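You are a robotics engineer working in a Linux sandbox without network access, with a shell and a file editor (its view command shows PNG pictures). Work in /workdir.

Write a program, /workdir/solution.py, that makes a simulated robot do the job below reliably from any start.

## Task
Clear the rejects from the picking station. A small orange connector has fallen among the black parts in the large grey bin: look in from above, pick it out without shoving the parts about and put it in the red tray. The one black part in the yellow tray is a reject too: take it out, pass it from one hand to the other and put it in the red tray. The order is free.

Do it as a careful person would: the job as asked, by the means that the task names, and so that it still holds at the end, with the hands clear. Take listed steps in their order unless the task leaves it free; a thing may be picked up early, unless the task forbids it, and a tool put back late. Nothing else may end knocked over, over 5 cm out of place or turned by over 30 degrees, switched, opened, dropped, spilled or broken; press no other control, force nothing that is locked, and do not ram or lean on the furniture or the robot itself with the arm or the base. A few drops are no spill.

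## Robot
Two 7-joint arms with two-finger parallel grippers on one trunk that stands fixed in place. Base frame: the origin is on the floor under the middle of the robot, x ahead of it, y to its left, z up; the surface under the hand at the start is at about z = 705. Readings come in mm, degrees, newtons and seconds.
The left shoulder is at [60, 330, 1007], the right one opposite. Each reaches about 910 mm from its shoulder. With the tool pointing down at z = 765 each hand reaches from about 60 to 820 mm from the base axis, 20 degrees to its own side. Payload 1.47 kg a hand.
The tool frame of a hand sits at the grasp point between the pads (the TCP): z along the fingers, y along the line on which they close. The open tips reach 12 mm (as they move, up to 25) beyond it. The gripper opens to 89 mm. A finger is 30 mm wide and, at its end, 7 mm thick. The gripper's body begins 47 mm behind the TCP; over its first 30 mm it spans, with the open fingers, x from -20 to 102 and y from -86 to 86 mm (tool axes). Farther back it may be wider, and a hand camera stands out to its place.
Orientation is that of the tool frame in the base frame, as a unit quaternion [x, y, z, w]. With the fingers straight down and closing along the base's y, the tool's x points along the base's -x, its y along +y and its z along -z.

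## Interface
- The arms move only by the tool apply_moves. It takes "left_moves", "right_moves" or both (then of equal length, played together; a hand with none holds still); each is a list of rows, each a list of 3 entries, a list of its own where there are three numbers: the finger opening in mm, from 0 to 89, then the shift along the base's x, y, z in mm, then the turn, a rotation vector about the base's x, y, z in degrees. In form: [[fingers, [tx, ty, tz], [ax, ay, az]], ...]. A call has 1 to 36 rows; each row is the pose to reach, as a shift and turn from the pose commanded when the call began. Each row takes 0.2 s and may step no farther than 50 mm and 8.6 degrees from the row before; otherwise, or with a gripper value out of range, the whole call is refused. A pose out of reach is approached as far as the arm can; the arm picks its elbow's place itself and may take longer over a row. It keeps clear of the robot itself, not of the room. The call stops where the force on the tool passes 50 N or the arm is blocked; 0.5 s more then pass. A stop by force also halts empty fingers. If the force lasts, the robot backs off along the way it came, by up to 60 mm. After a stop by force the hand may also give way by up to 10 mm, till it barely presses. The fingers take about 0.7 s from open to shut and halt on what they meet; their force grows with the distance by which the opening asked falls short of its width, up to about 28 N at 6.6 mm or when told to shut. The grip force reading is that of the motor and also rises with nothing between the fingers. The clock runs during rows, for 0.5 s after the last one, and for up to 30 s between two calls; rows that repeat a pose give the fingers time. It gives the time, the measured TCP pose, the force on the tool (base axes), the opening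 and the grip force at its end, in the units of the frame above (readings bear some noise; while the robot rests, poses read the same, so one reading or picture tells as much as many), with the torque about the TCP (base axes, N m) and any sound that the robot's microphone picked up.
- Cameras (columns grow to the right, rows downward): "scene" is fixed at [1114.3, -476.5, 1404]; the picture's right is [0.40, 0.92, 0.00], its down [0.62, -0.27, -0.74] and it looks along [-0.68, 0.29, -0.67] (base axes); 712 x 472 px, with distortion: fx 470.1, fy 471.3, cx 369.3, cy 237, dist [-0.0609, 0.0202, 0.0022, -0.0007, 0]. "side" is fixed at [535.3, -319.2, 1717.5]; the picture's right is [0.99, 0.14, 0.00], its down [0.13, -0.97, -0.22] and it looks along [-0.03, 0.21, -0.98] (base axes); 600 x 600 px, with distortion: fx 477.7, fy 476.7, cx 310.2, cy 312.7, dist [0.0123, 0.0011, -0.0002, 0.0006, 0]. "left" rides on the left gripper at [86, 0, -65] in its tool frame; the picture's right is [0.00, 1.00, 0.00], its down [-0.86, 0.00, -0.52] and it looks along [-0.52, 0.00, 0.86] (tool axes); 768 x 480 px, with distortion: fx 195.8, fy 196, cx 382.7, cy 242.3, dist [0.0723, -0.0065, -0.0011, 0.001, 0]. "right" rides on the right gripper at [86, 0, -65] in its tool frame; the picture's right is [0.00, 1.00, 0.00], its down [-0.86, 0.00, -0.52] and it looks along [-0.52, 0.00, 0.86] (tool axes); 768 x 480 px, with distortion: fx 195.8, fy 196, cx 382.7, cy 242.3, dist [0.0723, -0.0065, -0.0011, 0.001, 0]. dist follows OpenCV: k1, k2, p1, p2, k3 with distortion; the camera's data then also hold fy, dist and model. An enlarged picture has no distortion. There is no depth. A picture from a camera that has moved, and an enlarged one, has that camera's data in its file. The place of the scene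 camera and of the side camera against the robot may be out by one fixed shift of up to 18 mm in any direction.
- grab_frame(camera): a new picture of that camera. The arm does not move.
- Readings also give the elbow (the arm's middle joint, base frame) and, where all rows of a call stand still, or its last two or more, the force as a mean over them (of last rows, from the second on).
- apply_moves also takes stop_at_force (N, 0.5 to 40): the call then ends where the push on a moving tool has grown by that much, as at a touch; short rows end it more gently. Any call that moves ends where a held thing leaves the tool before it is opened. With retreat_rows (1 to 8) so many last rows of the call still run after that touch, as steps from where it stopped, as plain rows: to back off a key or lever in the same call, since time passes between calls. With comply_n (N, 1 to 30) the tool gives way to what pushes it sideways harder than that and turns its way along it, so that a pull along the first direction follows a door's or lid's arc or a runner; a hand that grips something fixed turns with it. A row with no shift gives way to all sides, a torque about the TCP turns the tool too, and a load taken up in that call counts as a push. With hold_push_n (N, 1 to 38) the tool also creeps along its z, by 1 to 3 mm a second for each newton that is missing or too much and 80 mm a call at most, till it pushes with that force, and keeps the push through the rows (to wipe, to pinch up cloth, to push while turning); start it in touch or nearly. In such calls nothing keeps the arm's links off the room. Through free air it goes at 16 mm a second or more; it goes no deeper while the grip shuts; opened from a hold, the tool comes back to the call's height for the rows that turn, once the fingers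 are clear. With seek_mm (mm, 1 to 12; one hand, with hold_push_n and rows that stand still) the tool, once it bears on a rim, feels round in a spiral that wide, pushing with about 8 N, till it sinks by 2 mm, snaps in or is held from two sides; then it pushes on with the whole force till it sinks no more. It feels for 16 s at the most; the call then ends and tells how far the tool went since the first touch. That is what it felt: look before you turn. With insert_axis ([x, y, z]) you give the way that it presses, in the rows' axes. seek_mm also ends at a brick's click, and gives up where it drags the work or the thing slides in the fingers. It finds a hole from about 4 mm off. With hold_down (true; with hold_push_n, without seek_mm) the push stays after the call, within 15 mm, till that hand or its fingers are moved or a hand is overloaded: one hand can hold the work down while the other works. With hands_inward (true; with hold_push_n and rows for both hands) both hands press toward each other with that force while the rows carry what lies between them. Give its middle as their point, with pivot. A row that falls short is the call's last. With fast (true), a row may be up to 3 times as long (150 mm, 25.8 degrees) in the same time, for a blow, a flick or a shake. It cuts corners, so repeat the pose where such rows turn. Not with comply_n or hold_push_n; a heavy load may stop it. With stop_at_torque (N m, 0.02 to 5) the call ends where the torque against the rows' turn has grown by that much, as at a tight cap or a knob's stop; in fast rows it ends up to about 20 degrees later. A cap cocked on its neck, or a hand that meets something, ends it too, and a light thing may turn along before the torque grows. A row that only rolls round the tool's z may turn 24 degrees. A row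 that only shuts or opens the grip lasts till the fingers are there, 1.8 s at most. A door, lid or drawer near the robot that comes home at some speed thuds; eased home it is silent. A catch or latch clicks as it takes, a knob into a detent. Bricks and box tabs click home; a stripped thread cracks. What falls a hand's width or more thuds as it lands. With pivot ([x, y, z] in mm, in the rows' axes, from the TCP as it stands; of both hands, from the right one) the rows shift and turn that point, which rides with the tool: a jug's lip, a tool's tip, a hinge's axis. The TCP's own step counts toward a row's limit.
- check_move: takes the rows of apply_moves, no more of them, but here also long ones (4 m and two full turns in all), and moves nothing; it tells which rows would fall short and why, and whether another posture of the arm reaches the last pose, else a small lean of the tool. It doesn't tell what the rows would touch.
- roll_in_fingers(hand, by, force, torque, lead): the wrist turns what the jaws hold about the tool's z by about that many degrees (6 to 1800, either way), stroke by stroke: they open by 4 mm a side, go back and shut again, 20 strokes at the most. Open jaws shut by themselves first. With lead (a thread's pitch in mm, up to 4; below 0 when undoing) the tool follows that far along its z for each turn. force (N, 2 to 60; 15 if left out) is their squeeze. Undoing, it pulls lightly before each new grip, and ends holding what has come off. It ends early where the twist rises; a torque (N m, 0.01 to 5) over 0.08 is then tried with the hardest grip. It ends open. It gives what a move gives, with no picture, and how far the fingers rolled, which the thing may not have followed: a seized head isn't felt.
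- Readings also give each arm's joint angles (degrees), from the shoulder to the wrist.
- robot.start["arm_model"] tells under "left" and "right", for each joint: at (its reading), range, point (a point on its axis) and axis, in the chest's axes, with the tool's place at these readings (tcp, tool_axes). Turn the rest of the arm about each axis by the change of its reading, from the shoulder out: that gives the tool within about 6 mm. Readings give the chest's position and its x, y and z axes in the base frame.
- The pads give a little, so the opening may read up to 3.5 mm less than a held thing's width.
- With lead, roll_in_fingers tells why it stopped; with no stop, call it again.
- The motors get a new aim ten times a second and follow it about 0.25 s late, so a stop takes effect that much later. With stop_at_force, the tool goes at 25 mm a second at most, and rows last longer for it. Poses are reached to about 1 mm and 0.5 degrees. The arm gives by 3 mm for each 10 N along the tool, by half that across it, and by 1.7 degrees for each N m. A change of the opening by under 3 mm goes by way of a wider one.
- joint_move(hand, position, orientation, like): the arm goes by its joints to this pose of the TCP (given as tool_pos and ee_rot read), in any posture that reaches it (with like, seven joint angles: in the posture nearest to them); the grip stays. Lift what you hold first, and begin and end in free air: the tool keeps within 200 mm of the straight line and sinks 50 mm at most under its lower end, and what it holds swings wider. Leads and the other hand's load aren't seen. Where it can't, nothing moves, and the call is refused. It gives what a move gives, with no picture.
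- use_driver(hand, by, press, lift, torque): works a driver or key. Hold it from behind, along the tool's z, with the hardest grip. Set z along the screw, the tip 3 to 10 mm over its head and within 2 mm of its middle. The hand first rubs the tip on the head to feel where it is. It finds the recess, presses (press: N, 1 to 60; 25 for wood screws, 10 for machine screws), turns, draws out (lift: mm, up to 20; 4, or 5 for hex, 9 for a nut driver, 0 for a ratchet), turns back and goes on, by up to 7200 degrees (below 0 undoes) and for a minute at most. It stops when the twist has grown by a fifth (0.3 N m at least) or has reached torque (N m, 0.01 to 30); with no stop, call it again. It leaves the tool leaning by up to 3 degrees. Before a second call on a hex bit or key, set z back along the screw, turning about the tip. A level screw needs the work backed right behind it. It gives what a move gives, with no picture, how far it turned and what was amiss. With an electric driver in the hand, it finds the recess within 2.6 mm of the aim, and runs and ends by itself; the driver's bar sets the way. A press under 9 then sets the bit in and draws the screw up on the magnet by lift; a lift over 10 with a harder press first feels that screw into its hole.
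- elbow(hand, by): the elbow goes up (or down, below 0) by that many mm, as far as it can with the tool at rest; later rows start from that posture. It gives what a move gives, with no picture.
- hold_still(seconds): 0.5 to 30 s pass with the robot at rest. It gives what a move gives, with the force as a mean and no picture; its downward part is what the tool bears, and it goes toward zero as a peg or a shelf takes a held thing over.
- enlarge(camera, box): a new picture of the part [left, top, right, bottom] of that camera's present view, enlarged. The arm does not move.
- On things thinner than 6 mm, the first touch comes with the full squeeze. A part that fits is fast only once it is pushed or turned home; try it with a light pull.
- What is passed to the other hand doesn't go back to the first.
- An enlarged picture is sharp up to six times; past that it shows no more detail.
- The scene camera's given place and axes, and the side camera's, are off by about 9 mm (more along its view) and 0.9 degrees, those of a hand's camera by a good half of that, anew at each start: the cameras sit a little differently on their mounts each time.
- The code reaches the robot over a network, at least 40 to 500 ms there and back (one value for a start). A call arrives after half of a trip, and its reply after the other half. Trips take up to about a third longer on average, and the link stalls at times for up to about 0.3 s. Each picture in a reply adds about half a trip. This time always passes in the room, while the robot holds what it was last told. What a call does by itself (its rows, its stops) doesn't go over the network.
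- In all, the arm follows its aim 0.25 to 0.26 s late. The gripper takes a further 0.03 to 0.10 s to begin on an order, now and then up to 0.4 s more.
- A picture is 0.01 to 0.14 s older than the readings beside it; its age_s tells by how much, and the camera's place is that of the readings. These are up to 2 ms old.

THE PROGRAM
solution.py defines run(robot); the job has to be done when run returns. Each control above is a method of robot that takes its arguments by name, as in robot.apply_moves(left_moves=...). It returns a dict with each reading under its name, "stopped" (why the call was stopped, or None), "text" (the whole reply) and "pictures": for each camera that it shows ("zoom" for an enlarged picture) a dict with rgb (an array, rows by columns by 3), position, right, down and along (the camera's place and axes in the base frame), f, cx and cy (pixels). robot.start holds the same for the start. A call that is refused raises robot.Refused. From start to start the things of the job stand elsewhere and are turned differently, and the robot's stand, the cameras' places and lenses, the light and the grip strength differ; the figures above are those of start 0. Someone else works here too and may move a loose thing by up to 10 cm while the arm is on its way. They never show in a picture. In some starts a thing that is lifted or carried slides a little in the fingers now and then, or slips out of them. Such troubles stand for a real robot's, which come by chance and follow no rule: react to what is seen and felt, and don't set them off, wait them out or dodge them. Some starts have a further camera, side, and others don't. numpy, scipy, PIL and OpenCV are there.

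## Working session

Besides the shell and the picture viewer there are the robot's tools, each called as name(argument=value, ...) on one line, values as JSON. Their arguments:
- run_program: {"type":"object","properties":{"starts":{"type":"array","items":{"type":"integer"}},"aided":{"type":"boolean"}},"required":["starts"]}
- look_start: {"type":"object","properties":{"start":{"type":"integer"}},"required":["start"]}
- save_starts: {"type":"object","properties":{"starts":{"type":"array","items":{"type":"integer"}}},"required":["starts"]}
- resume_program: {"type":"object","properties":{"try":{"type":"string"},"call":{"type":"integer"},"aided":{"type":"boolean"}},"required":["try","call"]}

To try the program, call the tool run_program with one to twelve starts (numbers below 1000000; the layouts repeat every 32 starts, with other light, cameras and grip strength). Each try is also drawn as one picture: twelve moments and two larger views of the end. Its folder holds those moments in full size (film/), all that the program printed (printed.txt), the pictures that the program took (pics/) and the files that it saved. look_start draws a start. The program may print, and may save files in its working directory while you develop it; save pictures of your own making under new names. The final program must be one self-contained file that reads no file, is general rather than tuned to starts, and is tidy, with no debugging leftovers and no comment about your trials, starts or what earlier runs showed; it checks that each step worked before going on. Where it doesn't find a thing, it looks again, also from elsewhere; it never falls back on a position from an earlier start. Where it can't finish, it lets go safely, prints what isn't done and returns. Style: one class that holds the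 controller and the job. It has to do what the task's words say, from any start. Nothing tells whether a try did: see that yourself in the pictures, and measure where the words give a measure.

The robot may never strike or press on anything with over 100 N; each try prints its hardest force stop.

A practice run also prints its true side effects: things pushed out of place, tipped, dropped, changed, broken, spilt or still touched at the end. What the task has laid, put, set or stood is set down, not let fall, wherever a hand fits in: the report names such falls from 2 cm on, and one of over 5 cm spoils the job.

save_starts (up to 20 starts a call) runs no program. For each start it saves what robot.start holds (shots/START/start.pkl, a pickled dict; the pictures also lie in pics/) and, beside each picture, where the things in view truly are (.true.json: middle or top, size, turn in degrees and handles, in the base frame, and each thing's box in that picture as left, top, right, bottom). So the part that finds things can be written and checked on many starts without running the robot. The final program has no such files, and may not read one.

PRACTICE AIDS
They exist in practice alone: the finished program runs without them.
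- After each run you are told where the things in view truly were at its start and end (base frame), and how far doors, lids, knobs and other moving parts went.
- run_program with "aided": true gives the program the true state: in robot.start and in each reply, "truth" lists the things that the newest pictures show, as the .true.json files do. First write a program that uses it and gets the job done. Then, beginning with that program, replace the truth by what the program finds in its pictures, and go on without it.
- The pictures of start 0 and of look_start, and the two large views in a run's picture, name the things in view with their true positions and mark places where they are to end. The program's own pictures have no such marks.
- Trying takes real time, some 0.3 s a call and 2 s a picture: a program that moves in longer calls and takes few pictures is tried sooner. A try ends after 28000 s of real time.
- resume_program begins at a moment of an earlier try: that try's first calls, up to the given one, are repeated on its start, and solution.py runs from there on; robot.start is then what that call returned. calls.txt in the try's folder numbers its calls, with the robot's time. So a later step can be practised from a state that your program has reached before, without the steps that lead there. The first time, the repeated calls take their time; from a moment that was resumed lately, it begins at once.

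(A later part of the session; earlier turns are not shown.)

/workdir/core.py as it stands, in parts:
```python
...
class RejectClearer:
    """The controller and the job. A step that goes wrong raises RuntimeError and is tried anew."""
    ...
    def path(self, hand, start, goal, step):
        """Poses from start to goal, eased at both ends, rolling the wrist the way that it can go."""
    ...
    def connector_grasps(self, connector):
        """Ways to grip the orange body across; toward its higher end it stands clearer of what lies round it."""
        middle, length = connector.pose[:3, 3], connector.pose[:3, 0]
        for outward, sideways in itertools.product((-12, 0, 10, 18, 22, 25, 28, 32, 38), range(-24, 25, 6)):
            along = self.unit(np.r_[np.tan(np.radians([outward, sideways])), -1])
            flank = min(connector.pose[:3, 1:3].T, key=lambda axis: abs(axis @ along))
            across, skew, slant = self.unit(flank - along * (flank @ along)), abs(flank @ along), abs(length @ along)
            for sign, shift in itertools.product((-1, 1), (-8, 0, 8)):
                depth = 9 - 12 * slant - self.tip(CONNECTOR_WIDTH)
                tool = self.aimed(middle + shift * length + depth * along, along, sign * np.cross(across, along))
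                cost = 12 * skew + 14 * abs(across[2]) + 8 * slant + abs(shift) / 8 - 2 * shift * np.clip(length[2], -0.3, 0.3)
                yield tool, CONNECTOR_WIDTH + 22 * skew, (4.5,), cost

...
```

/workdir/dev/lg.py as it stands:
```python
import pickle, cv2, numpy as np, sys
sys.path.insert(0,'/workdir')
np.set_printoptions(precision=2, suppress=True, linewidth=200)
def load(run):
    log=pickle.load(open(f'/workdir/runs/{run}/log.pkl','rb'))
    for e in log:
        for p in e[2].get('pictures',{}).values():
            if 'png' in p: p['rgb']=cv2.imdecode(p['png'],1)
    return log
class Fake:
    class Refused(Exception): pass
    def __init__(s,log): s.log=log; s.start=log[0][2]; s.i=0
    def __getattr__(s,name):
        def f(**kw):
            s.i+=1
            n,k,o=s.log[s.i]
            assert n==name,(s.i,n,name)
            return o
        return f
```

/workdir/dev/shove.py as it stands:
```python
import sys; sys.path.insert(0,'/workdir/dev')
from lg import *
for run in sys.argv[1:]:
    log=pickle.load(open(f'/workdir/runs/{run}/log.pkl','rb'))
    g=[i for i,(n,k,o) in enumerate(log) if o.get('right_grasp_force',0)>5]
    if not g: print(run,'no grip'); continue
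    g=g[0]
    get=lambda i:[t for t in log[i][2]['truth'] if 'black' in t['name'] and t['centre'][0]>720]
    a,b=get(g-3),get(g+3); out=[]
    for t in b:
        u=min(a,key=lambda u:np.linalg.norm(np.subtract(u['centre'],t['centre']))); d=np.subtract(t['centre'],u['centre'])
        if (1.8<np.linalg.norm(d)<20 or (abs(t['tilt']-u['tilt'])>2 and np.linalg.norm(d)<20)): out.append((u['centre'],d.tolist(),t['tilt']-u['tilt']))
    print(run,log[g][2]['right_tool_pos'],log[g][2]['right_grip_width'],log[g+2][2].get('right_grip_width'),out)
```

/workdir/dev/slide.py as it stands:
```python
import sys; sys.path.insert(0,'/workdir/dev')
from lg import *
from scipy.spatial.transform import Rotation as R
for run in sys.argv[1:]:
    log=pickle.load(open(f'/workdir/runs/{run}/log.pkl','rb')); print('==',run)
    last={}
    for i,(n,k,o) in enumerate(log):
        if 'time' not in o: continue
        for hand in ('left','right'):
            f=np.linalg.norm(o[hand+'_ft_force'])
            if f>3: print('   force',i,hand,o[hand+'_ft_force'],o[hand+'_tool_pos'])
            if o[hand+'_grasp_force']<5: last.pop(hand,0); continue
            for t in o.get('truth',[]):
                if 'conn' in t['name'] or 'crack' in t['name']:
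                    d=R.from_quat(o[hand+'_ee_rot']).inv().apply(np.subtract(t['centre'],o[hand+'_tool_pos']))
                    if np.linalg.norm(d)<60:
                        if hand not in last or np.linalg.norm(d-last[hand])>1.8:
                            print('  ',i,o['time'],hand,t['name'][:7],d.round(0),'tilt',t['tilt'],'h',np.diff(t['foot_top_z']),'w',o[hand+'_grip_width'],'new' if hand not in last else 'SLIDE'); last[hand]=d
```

```bash
cd /workdir; R=$(cd runs; ls -d 009_*); python3 dev/shove.py $R | cut -c1-220; python3 dev/slide.py $R | cut -c1-220; for r in $R; do echo $r $(grep -h "set down\|touch" runs/$r/notes.txt | sed 's/.*set down//; s/.*\] touch/touch/' | tr '\n' ' '); done; grep -h "grasp part" runs/009_start36/notes.txt
```

```text
009_start12 [854.5, -248.4, 833.1] 29.9 29.9 []
009_start19 [853.3, -248.5, 829.4] 30.0 30.0 []
009_start2 [853.1, -248.1, 831.8] 29.8 29.8 []
009_start32 [850.7, -246.7, 832.4] 29.9 29.9 []
009_start33 [854.6, -249.1, 830.6] 29.9 29.9 []
009_start34 [851.2, -248.3, 829.1] 29.9 29.9 []
009_start35 [852.7, -246.3, 830.8] 30.0 30.0 []
009_start36 [850.4, -195.4, 830.6] 30.2 30.2 []
009_start37 [856.7, -296.7, 831.5] 30.1 30.1 []
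009_start38 [852.0, -199.9, 829.2] 29.9 29.9 []
009_start39 [851.1, -247.2, 830.8] 29.9 29.9 []
009_start40 [853.4, -248.1, 828.9] 29.9 29.9 []
== 009_start12
   20 44.1 right orange  [ 2. -0. 19.] tilt 90 h [51.] w 29.9 new
   force 47 left [0.0, -0.2, 3.3] [497.8, -37.9, 739.3]
   47 104.0 left cracked [ 2. -0. 10.] tilt 0 h [40.] w 60.1 new
   49 111.2 left cracked [ 5. -0. 12.] tilt 90 h [86.] w 59.9 SLIDE
   force 52 left [-3.3, 1.3, 2.4] [347.9, -41.1, 867.9]
   force 52 right [3.3, -1.1, -0.2] [352.7, -50.9, 866.8]
   52 122.8 right cracked [-1. -0. -3.] tilt 90 h [86.] w 61.4 new
== 009_start19
   20 41.8 right orange  [ 5. -0. 14.] tilt 91 h [50.] w 30.0 new
   46 96.6 left cracked [ 1. -0. 10.] tilt 0 h [40.] w 61.5 new
   force 51 left [-3.9, 0.7, 1.5] [348.9, -41.1, 864.6]
   51 114.1 right cracked [ 1. -0.  1.] tilt 91 h [82.] w 60.4 new
== 009_start2
   20 44.5 right orange  [ 4.  0. 17.] tilt 90 h [51.] w 29.8 new
   45 102.2 left cracked [ 3.  0. 10.] tilt 0 h [40.] w 60.3 new
   force 50 left [-2.8, 2.1, 1.2] [347.3, -39.6, 866.6]
   force 50 right [2.1, -2.8, -0.7] [350.4, -49.7, 864.5]
   50 121.5 right cracked [ 0. -1. -0.] tilt 92 h [82.] w 62.2 new
== 009_start32
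   21 44.3 right orange  [ 6. -0. 19.] tilt 92 h [52.] w 29.9 new
   46 96.1 left cracked [3. 0. 9.] tilt 0 h [40.] w 60.2 new
   force 51 right [3.1, -0.4, 0.3] [351.4, -49.1, 866.5]
   51 113.8 right cracked [-2.  0.  0.] tilt 90 h [81.] w 61.6 new
== 009_start33
   20 45.1 right orange  [ 4. -1. 16.] tilt 91 h [50.] w 29.9 new
   21 47.8 right orange  [ 1. -0. 26.] tilt 91 h [57.] w 29.9 SLIDE
   26 60.0 right orange  [ 0. -0. 31.] tilt 90 h [43.] w 29.9 SLIDE
   28 63.4 right orange  [-0.  0. 35.] tilt 90 h [44.] w 29.9 SLIDE
   46 101.0 left cracked [ 4.  0. 11.] tilt 0 h [40.] w 60.4 new
   force 51 left [-2.6, 2.0, 0.6] [347.8, -40.2, 864.2]
   force 51 right [2.2, -2.6, -0.1] [352.1, -49.5, 864.2]
   51 119.7 right cracked [-2. -0. -2.] tilt 90 h [81.] w 61.6 new
== 009_start34
   20 47.1 right orange  [ 7. -1. 15.] tilt 90 h [51.] w 29.9 new
   22 53.4 right orange  [ 6. -0. 18.] tilt 90 h [60.] w 29.9 SLIDE
   45 105.9 left cracked [ 2.  0. 11.] tilt 0 h [40.] w 60.9 new
   force 50 left [-2.3, 0.7, 2.1] [350.0, -39.8, 865.9]
   50 124.7 right cracked [ 1. -1. -2.] tilt 91 h [87.] w 62.0 new
== 009_start35
   20 43.9 right orange  [ 5.  0. 16.] tilt 91 h [50.] w 30.0 new
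   45 100.7 left cracked [ 2.  0. 10.] tilt 0 h [40.] w 61.7 new
   force 50 left [-3.5, 1.1, 0.4] [348.6, -40.3, 865.6]
   force 50 right [2.8, -1.8, 0.4] [350.0, -47.8, 864.5]
   50 119.0 right cracked [ 0. -0. -2.] tilt 91 h [82.] w 60.6 new
== 009_start36
   24 65.3 right orange  [ 6.  0. 17.] tilt 90 h [51.] w 30.2 new
   29 80.4 right orange  [ 5. -0. 21.] tilt 90 h [31.] w 30.2 SLIDE
   59 145.9 left cracked [ 2. -0. 11.] tilt 0 h [40.] w 61.1 new
   61 154.3 left cracked [-0. -1. 16.] tilt 90 h [62.] w 60.7 SLIDE
   64 166.2 right cracked [-2. -1. -8.] tilt 91 h [62.] w 61.9 new
== 009_start37
   20 40.9 right orange  [ 1.  0. 15.] tilt 90 h [51.] w 30.1 new
   54 107.2 left cracked [ 1.  0. 11.] tilt 0 h [40.] w 61.6 new
   force 59 right [2.8, -1.4, 0.1] [351.6, -48.6, 865.3]
   59 125.5 right cracked [ 0. -1. -2.] tilt 91 h [86.] w 61.4 new
== 009_start38
   20 46.2 right orange  [ 6. -0. 16.] tilt 90 h [51.] w 29.9 new
   23 56.3 right orange  [ 5.  0. 18.] tilt 90 h [45.] w 29.9 SLIDE
   46 105.1 left cracked [ 2. -0. 11.] tilt 0 h [40.] w 60.9 new
   48 112.4 left cracked [ 4.  0. 13.] tilt 91 h [86.] w 60.3 SLIDE
   force 51 left [-2.3, -0.7, 2.0] [349.9, -38.9, 863.8]
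   force 51 right [3.1, -0.8, -0.3] [353.0, -47.5, 862.8]
   51 123.9 right cracked [ 0. -0. -4.] tilt 90 h [86.] w 61.3 new
== 009_start39
   24 53.6 right orange  [ 6. -0. 17.] tilt 89 h [51.] w 29.9 new
   25 56.2 right orange  [ 1. -1. 28.] tilt 91 h [60.] w 29.9 SLIDE
   27 62.6 right orange  [ 1. -0. 31.] tilt 91 h [36.] w 29.9 SLIDE
   50 108.1 left cracked [2. 0. 9.] tilt 0 h [40.] w 60.5 new
   force 55 left [-2.0, 1.9, 1.9] [349.4, -40.4, 866.3]
   force 55 right [2.7, -2.3, -1.5] [350.4, -49.7, 865.4]
   55 126.4 right cracked [ 0. -1. -0.] tilt 90 h [82.] w 62.1 new
== 009_start40
   20 43.8 right orange  [ 5.  0. 15.] tilt 91 h [51.] w 29.9 new
   23 53.9 right orange  [ 3.  0. 17.] tilt 90 h [40.] w 29.9 SLIDE
   45 98.3 left cracked [ 5. -0.  7.] tilt 0 h [40.] w 60.5 new
   46 100.9 left cracked [ 5.  0. 10.] tilt 0 h [40.] w 60.0 SLIDE
   force 50 left [-3.2, 3.9, 1.5] [347.6, -40.9, 866.3]
   force 50 right [3.8, -2.8, -0.6] [353.1, -50.5, 865.3]
   50 116.9 right cracked [-2. -0. -0.] tilt 91 h [83.] w 62.0 new
   54 131.7 right cracked [-1. -2. -2.] tilt 167 h [58.] w 61.7 SLIDE
009_start12 -1.72 [0.6, -0.2, -0.5] 0.86 [0.2, 0.1, 0.6]
009_start19 -2.67 [0.3, -0.3, 0.2] 0.17 [0.1, 0.3, 0.0]
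009_start2 -0.89 [-0.2, -1.2, 2.7] 1.31 [0.0, 0.0, 1.2]
009_start32 -1.05 [-0.2, 0.2, 0.1] 0.70 [0.3, -0.3, -0.4]
009_start33 22.88 [0.0, -0.8, -0.3] 1.08 [0.4, -0.3, 0.6]
009_start34 0.09 [0.6, -0.7, -0.3] 1.11 [0.4, -0.1, 0.0]
009_start35 -3.26 [-0.2, 0.5, 1.7] 0.86 [-0.2, 0.1, -0.5]
009_start36 1.44 [-0.1, 0.3, 1.2] 1.05 [0.1, 0.0, 0.6]
009_start37 -2.29 [0.5, 0.3, 0.0] 0.89 [0.3, 0.4, 0.9]
009_start38 0.21 [-1.0, 0.2, 1.3] 1.02 [0.4, -0.1, -0.5]
009_start39 15.74 [0.0, -1.3, -0.9] 0.94 [0.2, 0.6, -0.1]
009_start40 0.57 [0.5, -0.7, 1.2] 1.21 [0.4, -0.3, -0.5]
[44 114s] grasp part [497.84   8.9  737.3 ] [1. 0. 0.] [ 0. -1.  0.] [ 0.  0. -1.] 76.00 1.27 26.05
[53 130s] grasp part [521.19  45.07 738.57] [ 0.5  -0.87  0.  ] [-0.87 -0.5   0.  ] [ 0.  0. -1.] 76.00 2.75 8.17
```

View /workdir/runs/009_start38/film.png

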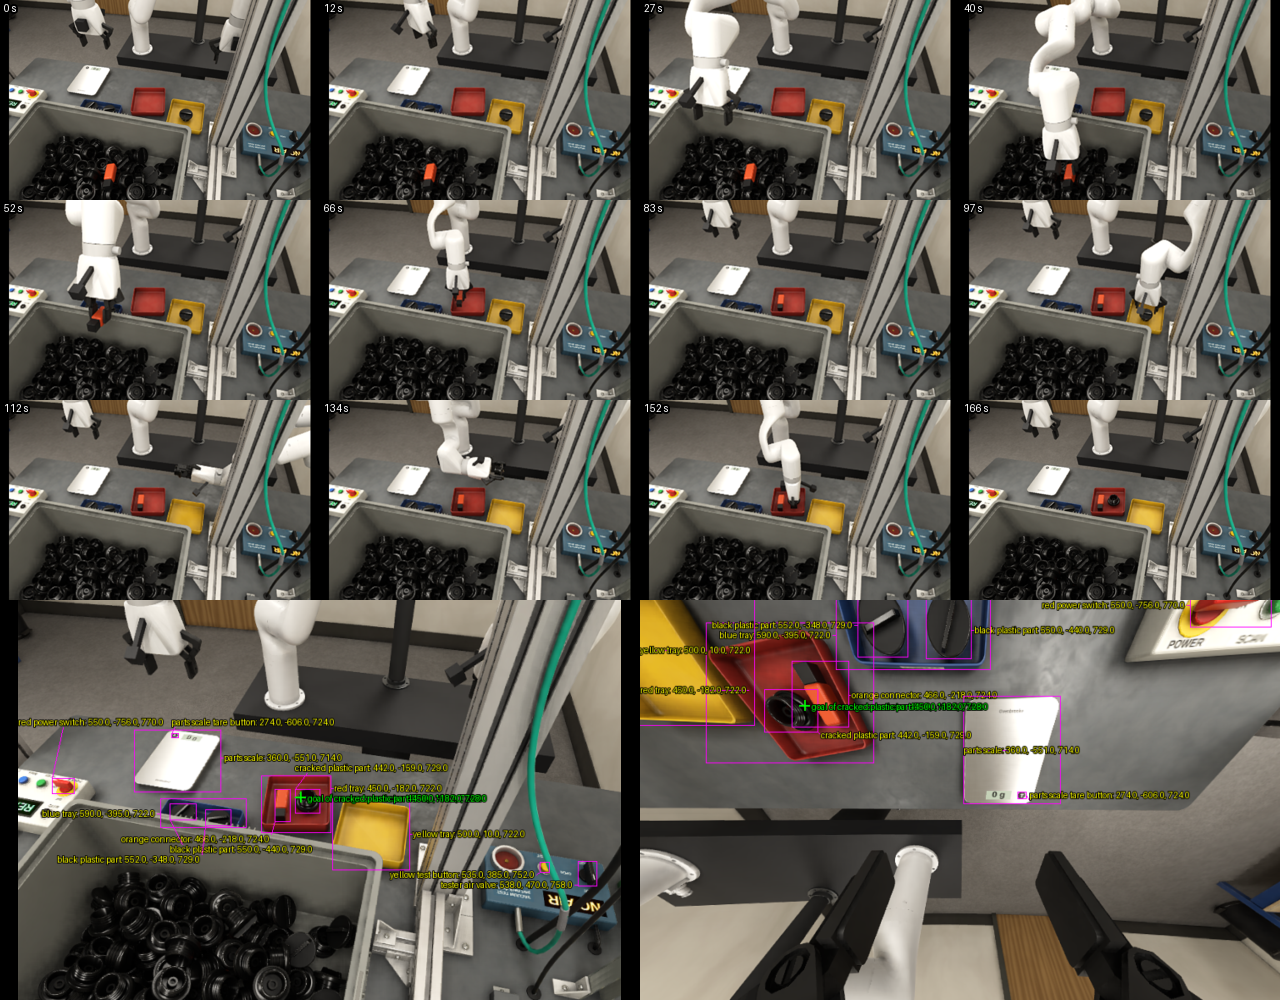

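```bash
cd /workdir; cat dev/shove.py; cp core.py dev/core_v2.py
cat > dev/drop.py <<'EOF'

# ---- development only: let the load go once, at a chosen row of its carry
import os as _os
class _Dropper:
    PLAN = __PLAN__
    def __init__(s, r):
        s.r = r; s.start = r.start; s.Refused = r.Refused; s.count = 0; s.done = False; s.job = None
        key = int(round(r.start['left_tool_pos'][0] * 10 + r.start['right_tool_pos'][1] * 10 + r.start['right_tool_pos'][2] * 10))
        rng = np.random.default_rng(abs(key))
        s.kind, s.hand, lo, hi = s.PLAN[rng.integers(len(s.PLAN))]
        s.at = int(rng.integers(lo, hi))
    def __getattr__(s, name):
        def f(**kw):
            load = s.job.held[s.hand] if s.job else None
            rows = kw.get(s.hand + '_moves')
            if name == 'apply_moves' and not s.done and load and load.kind == s.kind and rows and any(any(r[1]) for r in rows):
                if s.count + len(rows) > s.at:
                    i = s.at - s.count; rows = [list(r) for r in rows[:i + 3]][:31]
                    rows += [list(rows[-1]) for _ in range(5)]
                    for r in rows[min(i, len(rows) - 7):-4]: r[0] = min(load.width + 16, 89)
                    s.done = True
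                    out = dict(s.r.apply_moves(**{s.hand + '_moves': rows}))
                    out['stopped'] = f'induced drop of {s.kind} at row {s.at} near {out[s.hand + "_tool_pos"]}'
                    return out
                s.count += len(rows)
            return getattr(s.r, name)(**kw)
        return f
_run = run
def run(robot):
    d = _Dropper(robot); init = RejectClearer.__init__
    def hook(job, r): init(job, r); d.job = job
    RejectClearer.__init__ = hook
    _run(d)
EOF
cat > dev/build_drop.sh <<'EOF'
cd /workdir; (cat core.py dev/tail.py; sed "s/__PLAN__/$1/" dev/drop.py) > solution.py; python3 -c "import solution"
EOF
sed -i 's/depth = 9 - 12 \* slant/depth = 12 - 12 * slant/' core.py; grep -n "depth = " core.py
python3 - <<'EOF'
import sys; sys.path.insert(0,'/workdir/dev')
from lg import *
log=pickle.load(open('/workdir/runs/009_start33/log.pkl','rb'))
for i,(n,k,o) in enumerate(log):
    if n=='apply_moves' and (19<i<30 or 44<i<64):
        h='left' if 'left_moves' in k else 'right'
        print(i,h,len(k[h+'_moves']),o[h+'_tool_pos'],o[h+'_grip_width'],o['time'])
EOF
```

```text
import sys; sys.path.insert(0,'/workdir/dev')
from lg import *
for run in sys.argv[1:]:
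    log=pickle.load(open(f'/workdir/runs/{run}/log.pkl','rb'))
    g=[i for i,(n,k,o) in enumerate(log) if o.get('right_grasp_force',0)>5]
    if not g: print(run,'no grip'); continue
    g=g[0]
    get=lambda i:[t for t in log[i][2]['truth'] if 'black' in t['name'] and t['centre'][0]>720]
    a,b=get(g-3),get(g+3); out=[]
    for t in b:
        u=min(a,key=lambda u:np.linalg.norm(np.subtract(u['centre'],t['centre']))); d=np.subtract(t['centre'],u['centre'])
        if (1.8<np.linalg.norm(d)<20 or (abs(t['tilt']-u['tilt'])>2 and np.linalg.norm(d)<20)): out.append((u['centre'],d.tolist(),t['tilt']-u['tilt']))
    print(run,log[g][2]['right_tool_pos'],log[g][2]['right_grip_width'],log[g+2][2].get('right_grip_width'),out)
700:                depth = 12 - 12 * slant - self.tip(CONNECTOR_WIDTH)
20 right 3 [854.6, -249.1, 830.6] 29.9 45.1
21 right 10 [853.8, -249.9, 884.7] 29.9 47.8
22 right 10 [778.8, -248.7, 1055.6] 29.9 51.0
23 right 14 [467.5, -217.6, 955.4] 29.9 54.5
24 right 6 [468.8, -216.8, 900.6] 29.9 56.5
26 right 8 [519.6, -182.7, 805.3] 29.9 60.0
28 right 11 [520.2, -183.3, 774.6] 29.9 63.4
29 right 24 [521.5, -182.9, 765.8] 29.9 65.7
45 left 16 [497.2, -37.7, 739.5] 75.9 99.3
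46 left 3 [497.3, -37.3, 739.6] 60.4 101.0
47 left 10 [497.2, -37.4, 794.8] 60.4 103.7
48 left 18 [349.8, -40.2, 863.5] 60.4 108.4
49 right 18 [351.6, -130.5, 862.1] 88.4 113.0
50 right 21 [349.5, -47.4, 865.5] 88.4 118.0
51 right 3 [352.1, -49.5, 864.2] 61.6 119.7
52 left 3 [350.3, -39.8, 864.2] 88.7 121.4
53 left 10 [350.5, 49.1, 864.5] 88.7 124.1
54 left 20 [379.7, 200.6, 1020.8] 88.7 129.1
55 right 17 [474.1, -243.1, 900.2] 61.6 133.6
57 right 13 [521.7, -248.1, 793.3] 61.6 139.4
59 right 11 [521.0, -247.9, 759.1] 61.6 142.8
60 right 24 [521.1, -248.2, 730.1] 61.6 147.2
61 right 3 [520.3, -248.9, 730.0] 74.3 148.7
62 right 11 [521.0, -248.5, 798.8] 74.3 151.6
63 right 7 [516.2, -270.4, 901.0] 74.3 154.1
```

```bash
cd /workdir; sh dev/build_drop.sh '[("connector","right",2,10), ("connector","right",10,22), ("connector","right",22,48), ("part","left",2,10), ("part","left",10,28), ("part","right",1,30)]'; tail -5 solution.py
```

```text
def run(robot):
    d = _Dropper(robot); init = RejectClearer.__init__
    def hook(job, r): init(job, r); d.job = job
    RejectClearer.__init__ = hook
    _run(d)
```

run_program(starts=[41,42,43,44,45,46,47,48,49,50], aided=true)

```text
start 41: the program ran to its end; ended at 302 s after 165 calls; force stops 0; side effects: orange plug was dropped, not set down; picture: runs/010_start41/film.png
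truly, at the start (base frame, mm): orange connector middle [864.0, -245.0, 817.0], turned 49.0 degrees; red tray middle [573.0, -229.0, 722.0], turned -84.0 degrees; cracked plastic part middle [500.0, -40.0, 729.0], turned -90.0 degrees; yellow tray middle [500.0, -40.0, 722.0], turned -90.0 degrees; black plastic part middle [767.0, -57.0, 765.0], turned -100.0 degrees; black plastic part middle [751.0, -177.0, 766.0], turned 17.0 degrees; black plastic part middle [775.0, -92.0, 731.0], turned 18.0 degrees; yellow test button middle [535.0, 335.0, 752.0], slid to -0.0 (shut 0.0, open 4.0); black plastic part middle [808.0, -126.0, 753.0], turned -42.0 degrees; black plastic part middle [552.0, -398.0, 729.0], turned -70.0 degrees; black plastic part middle [847.0, -64.0, 738.0], turned -113.0 degrees; black plastic part middle [750.0, -216.0, 742.0], turned -165.0 degrees; black plastic part middle [841.0, -154.0, 772.0], turned 13.0 degrees; black plastic part middle [795.0, -171.0, 731.0], turned -160.0 degrees; black plastic part middle [792.0, -240.0, 784.0], turned -30.0 degrees; black plastic part middle [550.0, -490.0, 729.0], turned -20.0 degrees
truly, at the end (base frame, mm): orange connector middle [766.0, -231.0, 809.0], turned -46.0 degrees; red tray middle [573.0, -229.0, 722.0], turned -84.0 degrees; cracked plastic part middle [536.0, -234.0, 729.0], turned -32.0 degrees; parts scale middle [360.0, -601.0, 714.0], turned -90.0 degrees; black plastic part middle [550.0, -490.0, 729.0], turned -20.0 degrees; yellow test button middle [535.0, 335.0, 752.0], slid to -0.0 (shut 0.0, open 4.0); black plastic part middle [552.0, -398.0, 729.0], turned -70.0 degrees; parts scale tare button middle [274.0, -656.0, 724.0], slid to -0.0 (shut 0.0, open 2.0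); blue tray middle [590.0, -445.0, 722.0], turned -90.0 degrees; tester air valve middle [539.0, 420.0, 758.0], turned to 0.0 degrees (shut 0.0, open 90.0); black plastic part middle [626.0, -400.0, 729.0], turned 30.0 degrees; yellow tray middle [500.0, -40.0, 722.0], turned -90.0 degrees
truly, parts that move: yellow test button slides from 0 (shut) to 4 (open) mm: -0 at the start, -0 to -0 on the way, -0 at the end; tester air valve turns from 0 (shut) to 90 (open) degrees: 0 at the start, 0 to 0 on the way, 0 at the end; parts scale tare button slides from 0 (shut) to 2 (open) mm: -0 at the start, -0 to -0 on the way, -0 at the end
['[152 276s] Trouble: the right hand has no room to grip the connector.', '[158 286s] Trouble: the right hand has no room to grip the connector.', '[164 296s] Trouble: the right hand has no room to grip the connector.', '[165 302s] Not done: the connector has not been set down in the red tray.', '[165 302s] The part lies in the red tray.'] cpu 62

start 42: the program ran to its end; ended at 343 s after 181 calls; force stops 0; side effects: none; picture: runs/010_start42/film.png
truly, at the start (base frame, mm): orange connector middle [864.0, -295.0, 817.0], turned 49.0 degrees; red tray middle [458.0, -281.0, 722.0], turned 179.0 degrees; cracked plastic part middle [500.0, -90.0, 729.0], turned -90.0 degrees; black plastic part middle [552.0, -448.0, 729.0], turned -70.0 degrees; black plastic part middle [550.0, -540.0, 729.0], turned -20.0 degrees; blue tray middle [590.0, -495.0, 722.0], turned -90.0 degrees; black plastic part middle [626.0, -450.0, 729.0], turned 30.0 degrees; parts scale middle [360.0, -651.0, 714.0], turned -90.0 degrees; yellow tray middle [500.0, -90.0, 722.0], turned -90.0 degrees; black plastic part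 middle [756.0, -476.0, 771.0], turned -130.0 degrees; black plastic part middle [744.0, -422.0, 750.0], turned -93.0 degrees; parts scale tare button middle [274.0, -706.0, 724.0], slid to -0.0 (shut 0.0, open 2.0); black plastic part middle [786.0, -425.0, 774.0], turned 128.0 degrees; black plastic part middle [750.0, -563.0, 743.0], turned -66.0 degrees; black plastic part middle [757.0, -471.0, 731.0], turned 51.0 degrees; black plastic part middle [749.0, -348.0, 744.0], turned 59.0 degrees
truly, at the end (base frame, mm): orange connector middle [821.0, -302.0, 814.0], turned 133.0 degrees; red tray middle [458.0, -281.0, 722.0], turned 179.0 degrees; cracked plastic part middle [490.0, -284.0, 729.0], turned -2.0 degrees; black plastic part middle [552.0, -448.0, 729.0], turned -70.0 degrees; black plastic part middle [550.0, -540.0, 729.0], turned -20.0 degrees; tester air valve middle [538.0, 370.0, 758.0], turned to 0.0 degrees (shut 0.0, open 90.0); parts scale middle [360.0, -651.0, 714.0], turned -90.0 degrees; blue tray middle [590.0, -495.0, 722.0], turned -90.0 degrees; black plastic part middle [626.0, -450.0, 729.0], turned 30.0 degrees; parts scale tare button middle [274.0, -706.0, 724.0], slid to -0.0 (shut 0.0, open 2.0); yellow tray middle [500.0, -90.0, 722.0], turned -90.0 degrees
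truly, parts that move: parts scale tare button slides from 0 (shut) to 2 (open) mm: -0 at the start, -0 to -0 on the way, -0 at the end; yellow test button slides from 0 (shut) to 4 (open) mm: -0 at the start, -0 to -0 on the way, -0 at the end; tester air valve turns from 0 (shut) to 90 (open) degrees: 0 at the start, 0 to 0 on the way, 0 at the end
['[166 314s] Trouble: the right hand has no clear way.', '[173 325s] Trouble: the right hand has no clear way.', '[180 337s] Trouble: the right hand has no clear way.', '[181 343s] Not done: the connector has not been set down in the red tray.', '[181 343s] The part lies in the red tray.'] cpu 59

start 43: the program ran to its end; ended at 181 s after 78 calls; force stops 0; side effects: none; picture: runs/010_start43/film.png
truly, at the start (base frame, mm): orange connector middle [864.0, -245.0, 817.0], turned 49.0 degrees; red tray middle [318.0, -278.0, 722.0], turned -177.0 degrees; cracked plastic part middle [500.0, -40.0, 729.0], turned -90.0 degrees; yellow tray middle [500.0, -40.0, 722.0], turned -90.0 degrees; black plastic part middle [552.0, -398.0, 729.0], turned -70.0 degrees; black plastic part middle [550.0, -490.0, 729.0], turned -20.0 degrees; black plastic part middle [626.0, -400.0, 729.0], turned 30.0 degrees; blue tray middle [590.0, -445.0, 722.0], turned -90.0 degrees; black plastic part middle [767.0, -57.0, 765.0], turned -100.0 degrees; black plastic part middle [751.0, -177.0, 766.0], turned 17.0 degrees; parts scale middle [360.0, -601.0, 714.0], turned -90.0 degrees; yellow test button middle [535.0, 335.0, 752.0], slid to -0.0 (shut 0.0, open 4.0); black plastic part middle [744.0, -372.0, 750.0], turned -93.0 degrees; black plastic part middle [770.0, -277.0, 783.0], turned 126.0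 degrees; black plastic part middle [775.0, -92.0, 731.0], turned 18.0 degrees; black plastic part middle [756.0, -426.0, 771.0], turned -130.0 degrees
truly, at the end (base frame, mm): orange connector middle [334.0, -312.0, 724.0], turned 178.0 degrees; red tray middle [320.0, -277.0, 722.0], turned -177.0 degrees; cracked plastic part middle [314.0, -251.0, 729.0], turned 63.0 degrees; parts scale middle [360.0, -601.0, 714.0], turned -90.0 degrees; black plastic part middle [550.0, -490.0, 729.0], turned -20.0 degrees; yellow test button middle [535.0, 335.0, 752.0], slid to -0.0 (shut 0.0, open 4.0); black plastic part middle [552.0, -398.0, 729.0], turned -70.0 degrees; parts scale tare button middle [274.0, -656.0, 724.0], slid to -0.0 (shut 0.0, open 2.0); blue tray middle [590.0, -445.0, 722.0], turned -90.0 degrees; tester air valve middle [539.0, 420.0, 758.0], turned to 0.0 degrees (shut 0.0, open 90.0); black plastic part middle [626.0, -400.0, 729.0], turned 30.0 degrees; yellow tray middle [500.0, -40.0, 722.0], turned -90.0 degrees
truly, parts that move: yellow test button slides from 0 (shut) to 4 (open) mm: -0 at the start, -0 to -0 on the way, -0 at the end; tester air valve turns from 0 (shut) to 90 (open) degrees: 0 at the start, 0 to 0 on the way, 0 at the end; parts scale tare button slides from 0 (shut) to 2 (open) mm: -0 at the start, -0 to -0 on the way, -0 at the end
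['[46 101s] Trouble: the part slipped out of the left hand.', '[78 181s] The connector lies in the red tray.', '[78 181s] The part lies in the red tray.'] cpu 22

start 44: the program ran to its end; ended at 180 s after 81 calls; force stops 0; side effects: none; picture: runs/010_start44/film.png
truly, at the start (base frame, mm): orange connector middle [864.0, -245.0, 817.0], turned 49.0 degrees; red tray middle [567.0, -241.0, 722.0], turned 98.0 degrees; cracked plastic part middle [500.0, -40.0, 729.0], turned -90.0 degrees; black plastic part middle [552.0, -398.0, 729.0], turned -70.0 degrees; black plastic part middle [626.0, -400.0, 729.0], turned 30.0 degrees; yellow tray middle [500.0, -40.0, 722.0], turned -90.0 degrees; black plastic part middle [550.0, -490.0, 729.0], turned -20.0 degrees; blue tray middle [590.0, -445.0, 722.0], turned -90.0 degrees; black plastic part middle [770.0, -277.0, 783.0], turned 126.0 degrees; black plastic part middle [744.0, -372.0, 750.0], turned -93.0 degrees; black plastic part middle [749.0, -298.0, 744.0], turned 59.0 degrees; black plastic part middle [756.0, -426.0, 771.0], turned -130.0 degrees; black plastic part middle [786.0, -375.0, 774.0], turned 128.0 degrees; black plastic part middle [751.0, -177.0, 766.0], turned 17.0 degrees; black plastic part middle [750.0, -216.0, 742.0], turned -165.0 degrees; black plastic part middle [792.0, -240.0, 784.0], turned -30.0 degrees
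truly, at the end (base frame, mm): orange connector middle [583.0, -274.0, 724.0], turned -176.0 degrees; red tray middle [567.0, -241.0, 722.0], turned 98.0 degrees; cracked plastic part middle [564.0, -211.0, 729.0], turned 97.0 degrees; parts scale middle [360.0, -601.0, 714.0], turned -90.0 degrees; black plastic part middle [550.0, -490.0, 729.0], turned -20.0 degrees; yellow test button middle [535.0, 335.0, 752.0], slid to -0.0 (shut 0.0, open 4.0); black plastic part middle [552.0, -398.0, 729.0], turned -70.0 degrees; parts scale tare button middle [274.0, -656.0, 724.0], slid to -0.0 (shut 0.0, open 2.0); blue tray middle [590.0, -445.0, 722.0], turned -90.0 degrees; tester air valve middle [539.0, 420.0, 758.0], turned to 0.0 degrees (shut 0.0, open 90.0); black plastic part middle [626.0, -400.0, 729.0], turned 30.0 degrees; yellow tray middle [500.0, -40.0, 722.0], turned -90.0 degrees
truly, parts that move: yellow test button slides from 0 (shut) to 4 (open) mm: -0 at the start, -0 to -0 on the way, -0 at the end; tester air valve turns from 0 (shut) to 90 (open) degrees: 0 at the start, 0 to 0 on the way, 0 at the end; parts scale tare button slides from 0 (shut) to 2 (open) mm: -0 at the start, -0 to -0 on the way, -0 at the end
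['[21 45s] Trouble: the connector slipped out of the right hand.', '[81 180s] The connector lies in the red tray.', '[81 180s] The part lies in the red tray.'] cpu 22

start 45: the program ran to its end; ended at 298 s after 163 calls; force stops 0; side effects: part was pushed out of place; picture: runs/010_start45/film.png
truly, at the start (base frame, mm): orange connector middle [864.0, -244.0, 817.0], turned 49.0 degrees; red tray middle [390.0, -359.0, 722.0], turned -63.0 degrees; cracked plastic part middle [500.0, -40.0, 729.0], turned -90.0 degrees; black plastic part middle [550.0, -490.0, 729.0], turned -20.0 degrees; black plastic part middle [552.0, -398.0, 729.0], turned -70.0 degrees; blue tray middle [590.0, -445.0, 722.0], turned -90.0 degrees; black plastic part middle [626.0, -400.0, 729.0], turned 30.0 degrees; parts scale middle [360.0, -601.0, 714.0], turned -90.0 degrees; yellow tray middle [500.0, -40.0, 722.0], turned -90.0 degrees; black plastic part middle [756.0, -426.0, 771.0], turned -130.0 degrees; black plastic part middle [745.0, -372.0, 750.0], turned -93.0 degrees; parts scale tare button middle [274.0, -656.0, 724.0], slid to -0.0 (shut 0.0, open 2.0); black plastic part middle [751.0, -513.0, 743.0], turned -66.0 degrees; black plastic part middle [757.0, -421.0, 731.0], turned 51.0 degrees; black plastic part middle [786.0, -375.0, 774.0], turned 128.0 degrees; black plastic part middle [797.0, -462.0, 777.0], turned 116.0 degrees
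truly, at the end (base frame, mm): orange connector middle [774.0, -174.0, 770.0], turned 58.0 degrees; red tray middle [390.0, -359.0, 722.0], turned -63.0 degrees; cracked plastic part middle [417.0, -345.0, 729.0], turned 1.0 degrees; parts scale middle [360.0, -601.0, 714.0], turned -90.0 degrees; black plastic part middle [550.0, -490.0, 729.0], turned -20.0 degrees; yellow test button middle [535.0, 335.0, 752.0], slid to -0.0 (shut 0.0, open 4.0); black plastic part middle [552.0, -398.0, 729.0], turned -70.0 degrees; parts scale tare button middle [274.0, -656.0, 724.0], slid to -0.0 (shut 0.0, open 2.0); blue tray middle [590.0, -445.0, 722.0], turned -90.0 degrees; tester air valve middle [538.0, 420.0, 758.0], turned to 0.0 degrees (shut 0.0, open 90.0); black plastic part middle [626.0, -400.0, 729.0], turned 30.0 degrees; yellow tray middle [500.0, -40.0, 722.0], turned -90.0 degrees
truly, parts that move: parts scale tare button slides from 0 (shut) to 2 (open) mm: -0 at the start, -0 to -0 on the way, -0 at the end; yellow test button slides from 0 (shut) to 4 (open) mm: -0 at the start, -0 to -0 on the way, -0 at the end; tester air valve turns from 0 (shut) to 90 (open) degrees: 0 at the start, 0 to 0 on the way, 0 at the end
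['[150 275s] Trouble: the right hand has no room to grip the connector.', '[156 284s] Trouble: the right hand has no room to grip the connector.', '[162 293s] Trouble: the right hand has no room to grip the connector.', '[163 298s] Not done: the connector has not been set down in the red tray.', '[163 298s] The part lies in the red tray.'] cpu 55

start 46: the program ran to its end; ended at 181 s after 83 calls; force stops 0; side effects: none; picture: runs/010_start46/film.png
truly, at the start (base frame, mm): orange connector middle [864.0, -294.0, 817.0], turned 49.0 degrees; red tray middle [398.0, -391.0, 722.0], turned 93.0 degrees; cracked plastic part middle [500.0, -90.0, 729.0], turned -90.0 degrees; yellow tray middle [500.0, -90.0, 722.0], turned -90.0 degrees; black plastic part middle [552.0, -448.0, 729.0], turned -70.0 degrees; black plastic part middle [550.0, -540.0, 729.0], turned -20.0 degrees; black plastic part middle [626.0, -450.0, 729.0], turned 30.0 degrees; blue tray middle [590.0, -495.0, 722.0], turned -90.0 degrees; black plastic part middle [767.0, -107.0, 765.0], turned -100.0 degrees; black plastic part middle [745.0, -422.0, 750.0], turned -93.0 degrees; black plastic part middle [770.0, -327.0, 783.0], turned 126.0 degrees; black plastic part middle [756.0, -476.0, 771.0], turned -130.0 degrees; black plastic part middle [751.0, -227.0, 766.0], turned 17.0 degrees; yellow test button middle [535.0, 285.0, 752.0], slid to -0.0 (shut 0.0, open 4.0); black plastic part middle [749.0, -348.0, 744.0], turned 59.0 degrees; parts scale middle [360.0, -651.0, 714.0], turned -90.0 degrees
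truly, at the end (base frame, mm): orange connector middle [409.0, -356.0, 724.0], turned -174.0 degrees; red tray middle [399.0, -391.0, 722.0], turned 93.0 degrees; cracked plastic part middle [398.0, -421.0, 729.0], turned -88.0 degrees; yellow test button middle [535.0, 285.0, 752.0], slid to -0.0 (shut 0.0, open 4.0); black plastic part middle [552.0, -448.0, 729.0], turned -70.0 degrees; black plastic part middle [550.0, -540.0, 729.0], turned -20.0 degrees; tester air valve middle [538.0, 370.0, 758.0], turned to 0.0 degrees (shut 0.0, open 90.0); parts scale middle [360.0, -651.0, 714.0], turned -90.0 degrees; blue tray middle [590.0, -495.0, 722.0], turned -90.0 degrees; black plastic part middle [626.0, -450.0, 729.0], turned 30.0 degrees; parts scale tare button middle [274.0, -706.0, 724.0], slid to -0.0 (shut 0.0, open 2.0); yellow tray middle [500.0, -90.0, 722.0], turned -90.0 degrees
truly, parts that move: yellow test button slides from 0 (shut) to 4 (open) mm: -0 at the start, -0 to -0 on the way, -0 at the end; tester air valve turns from 0 (shut) to 90 (open) degrees: 0 at the start, 0 to 0 on the way, 0 at the end; parts scale tare button slides from 0 (shut) to 2 (open) mm: -0 at the start, -0 to -0 on the way, -0 at the end
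['[27 57s] Trouble: the connector slipped out of the right hand.', '[83 180s] The connector lies in the red tray.', '[83 180s] The part lies in the red tray.'] cpu 22

start 47: the program ran to its end; ended at 191 s after 80 calls; force stops 0; side effects: none; picture: runs/010_start47/film.png
truly, at the start (base frame, mm): orange connector middle [864.0, -195.0, 817.0], turned 49.0 degrees; red tray middle [394.0, -316.0, 722.0], turned 102.0 degrees; cracked plastic part middle [500.0, 10.0, 729.0], turned -90.0 degrees; yellow tray middle [500.0, 10.0, 722.0], turned -90.0 degrees; black plastic part middle [552.0, -348.0, 729.0], turned -70.0 degrees; black plastic part middle [767.0, -7.0, 765.0], turned -100.0 degrees; black plastic part middle [550.0, -440.0, 729.0], turned -20.0 degrees; black plastic part middle [751.0, -127.0, 766.0], turned 17.0 degrees; black plastic part middle [626.0, -350.0, 729.0], turned 30.0 degrees; blue tray middle [590.0, -395.0, 722.0], turned -90.0 degrees; black plastic part middle [775.0, -42.0, 731.0], turned 18.0 degrees; yellow test button middle [535.0, 385.0, 752.0], slid to -0.0 (shut 0.0, open 4.0); black plastic part middle [808.0, -76.0, 753.0], turned -42.0 degrees; black plastic part middle [750.0, -166.0, 742.0], turned -165.0 degrees
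truly, at the end (base frame, mm): orange connector middle [412.0, -349.0, 724.0], turned -172.0 degrees; red tray middle [394.0, -316.0, 722.0], turned 102.0 degrees; cracked plastic part middle [385.0, -288.0, 729.0], turned -78.0 degrees; parts scale middle [360.0, -551.0, 714.0], turned -90.0 degrees; black plastic part middle [550.0, -440.0, 729.0], turned -20.0 degrees; parts scale tare button middle [274.0, -606.0, 724.0], slid to -0.0 (shut 0.0, open 2.0); black plastic part middle [552.0, -348.0, 729.0], turned -70.0 degrees; blue tray middle [590.0, -395.0, 722.0], turned -90.0 degrees; yellow tray middle [500.0, 10.0, 722.0], turned -90.0 degrees; black plastic part middle [626.0, -350.0, 729.0], turned 30.0 degrees; red power switch middle [550.0, -757.0, 770.0], turned to 90.0 degrees (shut 0.0, open 90.0)
truly, parts that move: yellow test button slides from 0 (shut) to 4 (open) mm: -0 at the start, -0 to -0 on the way, -0 at the end; tester air valve turns from 0 (shut) to 90 (open) degrees: 0 at the start, 0 to 0 on the way, 0 at the end; parts scale tare button slides from 0 (shut) to 2 (open) mm: -0 at the start, -0 to -0 on the way, -0 at the end; red power switch turns from 0 (shut) to 90 (open) degrees: 90 at the start, 90 to 90 on the way, 90 at the end
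['[21 48s] Trouble: the connector slipped out of the right hand.', '[80 191s] The connector lies in the red tray.', '[80 191s] The part lies in the red tray.'] cpu 20

start 48: the program ran to its end; ended at 194 s after 88 calls; force stops 0; side effects: none; picture: runs/010_start48/film.png
truly, at the start (base frame, mm): orange connector middle [864.0, -294.0, 817.0], turned 49.0 degrees; red tray middle [386.0, -324.0, 722.0], turned 94.0 degrees; cracked plastic part middle [500.0, -90.0, 729.0], turned -90.0 degrees; black plastic part middle [552.0, -448.0, 729.0], turned -70.0 degrees; yellow tray middle [500.0, -90.0, 722.0], turned -90.0 degrees; black plastic part middle [550.0, -540.0, 729.0], turned -20.0 degrees; parts scale middle [360.0, -651.0, 714.0], turned -90.0 degrees; blue tray middle [590.0, -495.0, 722.0], turned -90.0 degrees; yellow test button middle [535.0, 285.0, 752.0], slid to -0.0 (shut 0.0, open 4.0); black plastic part middle [626.0, -450.0, 729.0], turned 30.0 degrees; parts scale tare button middle [274.0, -706.0, 724.0], slid to -0.0 (shut 0.0, open 2.0); black plastic part middle [767.0, -107.0, 765.0], turned -100.0 degrees
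truly, at the end (base frame, mm): orange connector middle [398.0, -356.0, 724.0], turned -179.0 degrees; red tray middle [386.0, -324.0, 722.0], turned 94.0 degrees; cracked plastic part middle [382.0, -291.0, 729.0], turned 60.0 degrees; yellow test button middle [535.0, 285.0, 752.0], slid to -0.0 (shut 0.0, open 4.0); black plastic part middle [552.0, -448.0, 729.0], turned -70.0 degrees; black plastic part middle [550.0, -540.0, 729.0], turned -20.0 degrees; tester air valve middle [538.0, 370.0, 758.0], turned to 0.0 degrees (shut 0.0, open 90.0); parts scale middle [360.0, -651.0, 714.0], turned -90.0 degrees; blue tray middle [590.0, -495.0, 722.0], turned -90.0 degrees; black plastic part middle [626.0, -450.0, 729.0], turned 30.0 degrees; parts scale tare button middle [274.0, -706.0, 724.0], slid to -0.0 (shut 0.0, open 2.0); yellow tray middle [500.0, -90.0, 722.0], turned -90.0 degrees
truly, parts that move: yellow test button slides from 0 (shut) to 4 (open) mm: -0 at the start, -0 to -0 on the way, -0 at the end; parts scale tare button slides from 0 (shut) to 2 (open) mm: -0 at the start, -0 to -0 on the way, -0 at the end; tester air valve turns from 0 (shut) to 90 (open) degrees: 0 at the start, 0 to 0 on the way, 0 at the end
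['[43 89s] Trouble: the part has moved.', '[56 115s] Trouble: the part slipped out of the left hand.', '[88 194s] The connector lies in the red tray.', '[88 194s] The part lies in the red tray.'] cpu 23

start 49: the program ran to its end; ended at 189 s after 80 calls; force stops 0; side effects: none; picture: runs/010_start49/film.png
truly, at the start (base frame, mm): orange connector middle [864.0, -345.0, 817.0], turned 49.0 degrees; red tray middle [352.0, -408.0, 722.0], turned -16.0 degrees; cracked plastic part middle [500.0, -140.0, 729.0], turned -90.0 degrees; yellow tray middle [500.0, -140.0, 722.0], turned -90.0 degrees; black plastic part middle [552.0, -498.0, 729.0], turned -70.0 degrees; black plastic part middle [550.0, -590.0, 729.0], turned -20.0 degrees; black plastic part middle [626.0, -500.0, 729.0], turned 30.0 degrees; blue tray middle [590.0, -545.0, 722.0], turned -90.0 degrees; yellow test button middle [535.0, 235.0, 752.0], slid to -0.0 (shut 0.0, open 4.0); black plastic part middle [744.0, -472.0, 750.0], turned -93.0 degrees; parts scale middle [360.0, -701.0, 714.0], turned -90.0 degrees; black plastic part middle [767.0, -157.0, 765.0], turned -100.0 degrees; black plastic part middle [756.0, -526.0, 771.0], turned -130.0 degrees; black plastic part middle [770.0, -377.0, 783.0], turned 126.0 degrees; black plastic part middle [749.0, -398.0, 744.0], turned 59.0 degrees; black plastic part middle [786.0, -475.0, 774.0], turned 128.0 degrees
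truly, at the end (base frame, mm): orange connector middle [352.0, -444.0, 724.0], turned 160.0 degrees; red tray middle [353.0, -408.0, 722.0], turned -16.0 degrees; cracked plastic part middle [361.0, -383.0, 729.0], turned 44.0 degrees; yellow test button middle [535.0, 235.0, 752.0], slid to -0.0 (shut 0.0, open 4.0); tester air valve middle [538.0, 320.0, 758.0], turned to 0.0 degrees (shut 0.0, open 90.0); black plastic part middle [552.0, -498.0, 729.0], turned -70.0 degrees; black plastic part middle [550.0, -590.0, 729.0], turned -20.0 degrees; black plastic part middle [626.0, -500.0, 729.0], turned 30.0 degrees; blue tray middle [590.0, -545.0, 722.0], turned -90.0 degrees; parts scale middle [360.0, -701.0, 714.0], turned -90.0 degrees; parts scale tare button middle [274.0, -756.0, 724.0], slid to -0.0 (shut 0.0, open 2.0)
truly, parts that move: yellow test button slides from 0 (shut) to 4 (open) mm: -0 at the start, -0 to -0 on the way, -0 at the end; tester air valve turns from 0 (shut) to 90 (open) degrees: 0 at the start, 0 to 0 on the way, 0 at the end; parts scale tare button slides from 0 (shut) to 2 (open) mm: -0 at the start, -0 to -0 on the way, -0 at the end
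['[47 106s] Trouble: the part slipped out of the left hand.', '[80 189s] The connector lies in the red tray.', '[80 189s] The part lies in the red tray.'] cpu 21

start 50: the program ran to its end; ended at 215 s after 81 calls; force stops 0; side effects: none; picture: runs/010_start50/film.png
truly, at the start (base frame, mm): orange connector middle [864.0, -244.0, 817.0], turned 49.0 degrees; red tray middle [349.0, -247.0, 722.0], turned -71.0 degrees; cracked plastic part middle [500.0, -40.0, 729.0], turned -90.0 degrees; yellow tray middle [500.0, -40.0, 722.0], turned -90.0 degrees; black plastic part middle [552.0, -398.0, 729.0], turned -70.0 degrees; black plastic part middle [550.0, -490.0, 729.0], turned -20.0 degrees; black plastic part middle [626.0, -400.0, 729.0], turned 30.0 degrees; blue tray middle [590.0, -445.0, 722.0], turned -90.0 degrees; parts scale middle [360.0, -601.0, 714.0], turned -90.0 degrees; yellow test button middle [535.0, 335.0, 752.0], slid to -0.0 (shut 0.0, open 4.0)
truly, at the end (base frame, mm): orange connector middle [348.0, -209.0, 724.0], turned -157.0 degrees; red tray middle [349.0, -247.0, 722.0], turned -71.0 degrees; cracked plastic part middle [356.0, -277.0, 729.0], turned -100.0 degrees; parts scale middle [360.0, -601.0, 714.0], turned -90.0 degrees; black plastic part middle [550.0, -490.0, 729.0], turned -20.0 degrees; yellow test button middle [535.0, 335.0, 752.0], slid to -0.0 (shut 0.0, open 4.0); black plastic part middle [552.0, -398.0, 729.0], turned -70.0 degrees; parts scale tare button middle [274.0, -656.0, 724.0], slid to -0.0 (shut 0.0, open 2.0); blue tray middle [590.0, -445.0, 722.0], turned -90.0 degrees; tester air valve middle [538.0, 420.0, 758.0], turned to 0.0 degrees (shut 0.0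, open 90.0); black plastic part middle [626.0, -400.0, 729.0], turned 30.0 degrees; yellow tray middle [500.0, -40.0, 722.0], turned -90.0 degrees
truly, parts that move: yellow test button slides from 0 (shut) to 4 (open) mm: -0 at the start, -0 to -0 on the way, -0 at the end; tester air valve turns from 0 (shut) to 90 (open) degrees: 0 at the start, 0 to 0 on the way, 0 at the end; parts scale tare button slides from 0 (shut) to 2 (open) mm: -0 at the start, -0 to -0 on the way, -0 at the end
['[25 66s] Trouble: the connector slipped out of the right hand.', '[81 214s] The connector lies in the red tray.', '[81 214s] The part lies in the red tray.'] cpu 23
```

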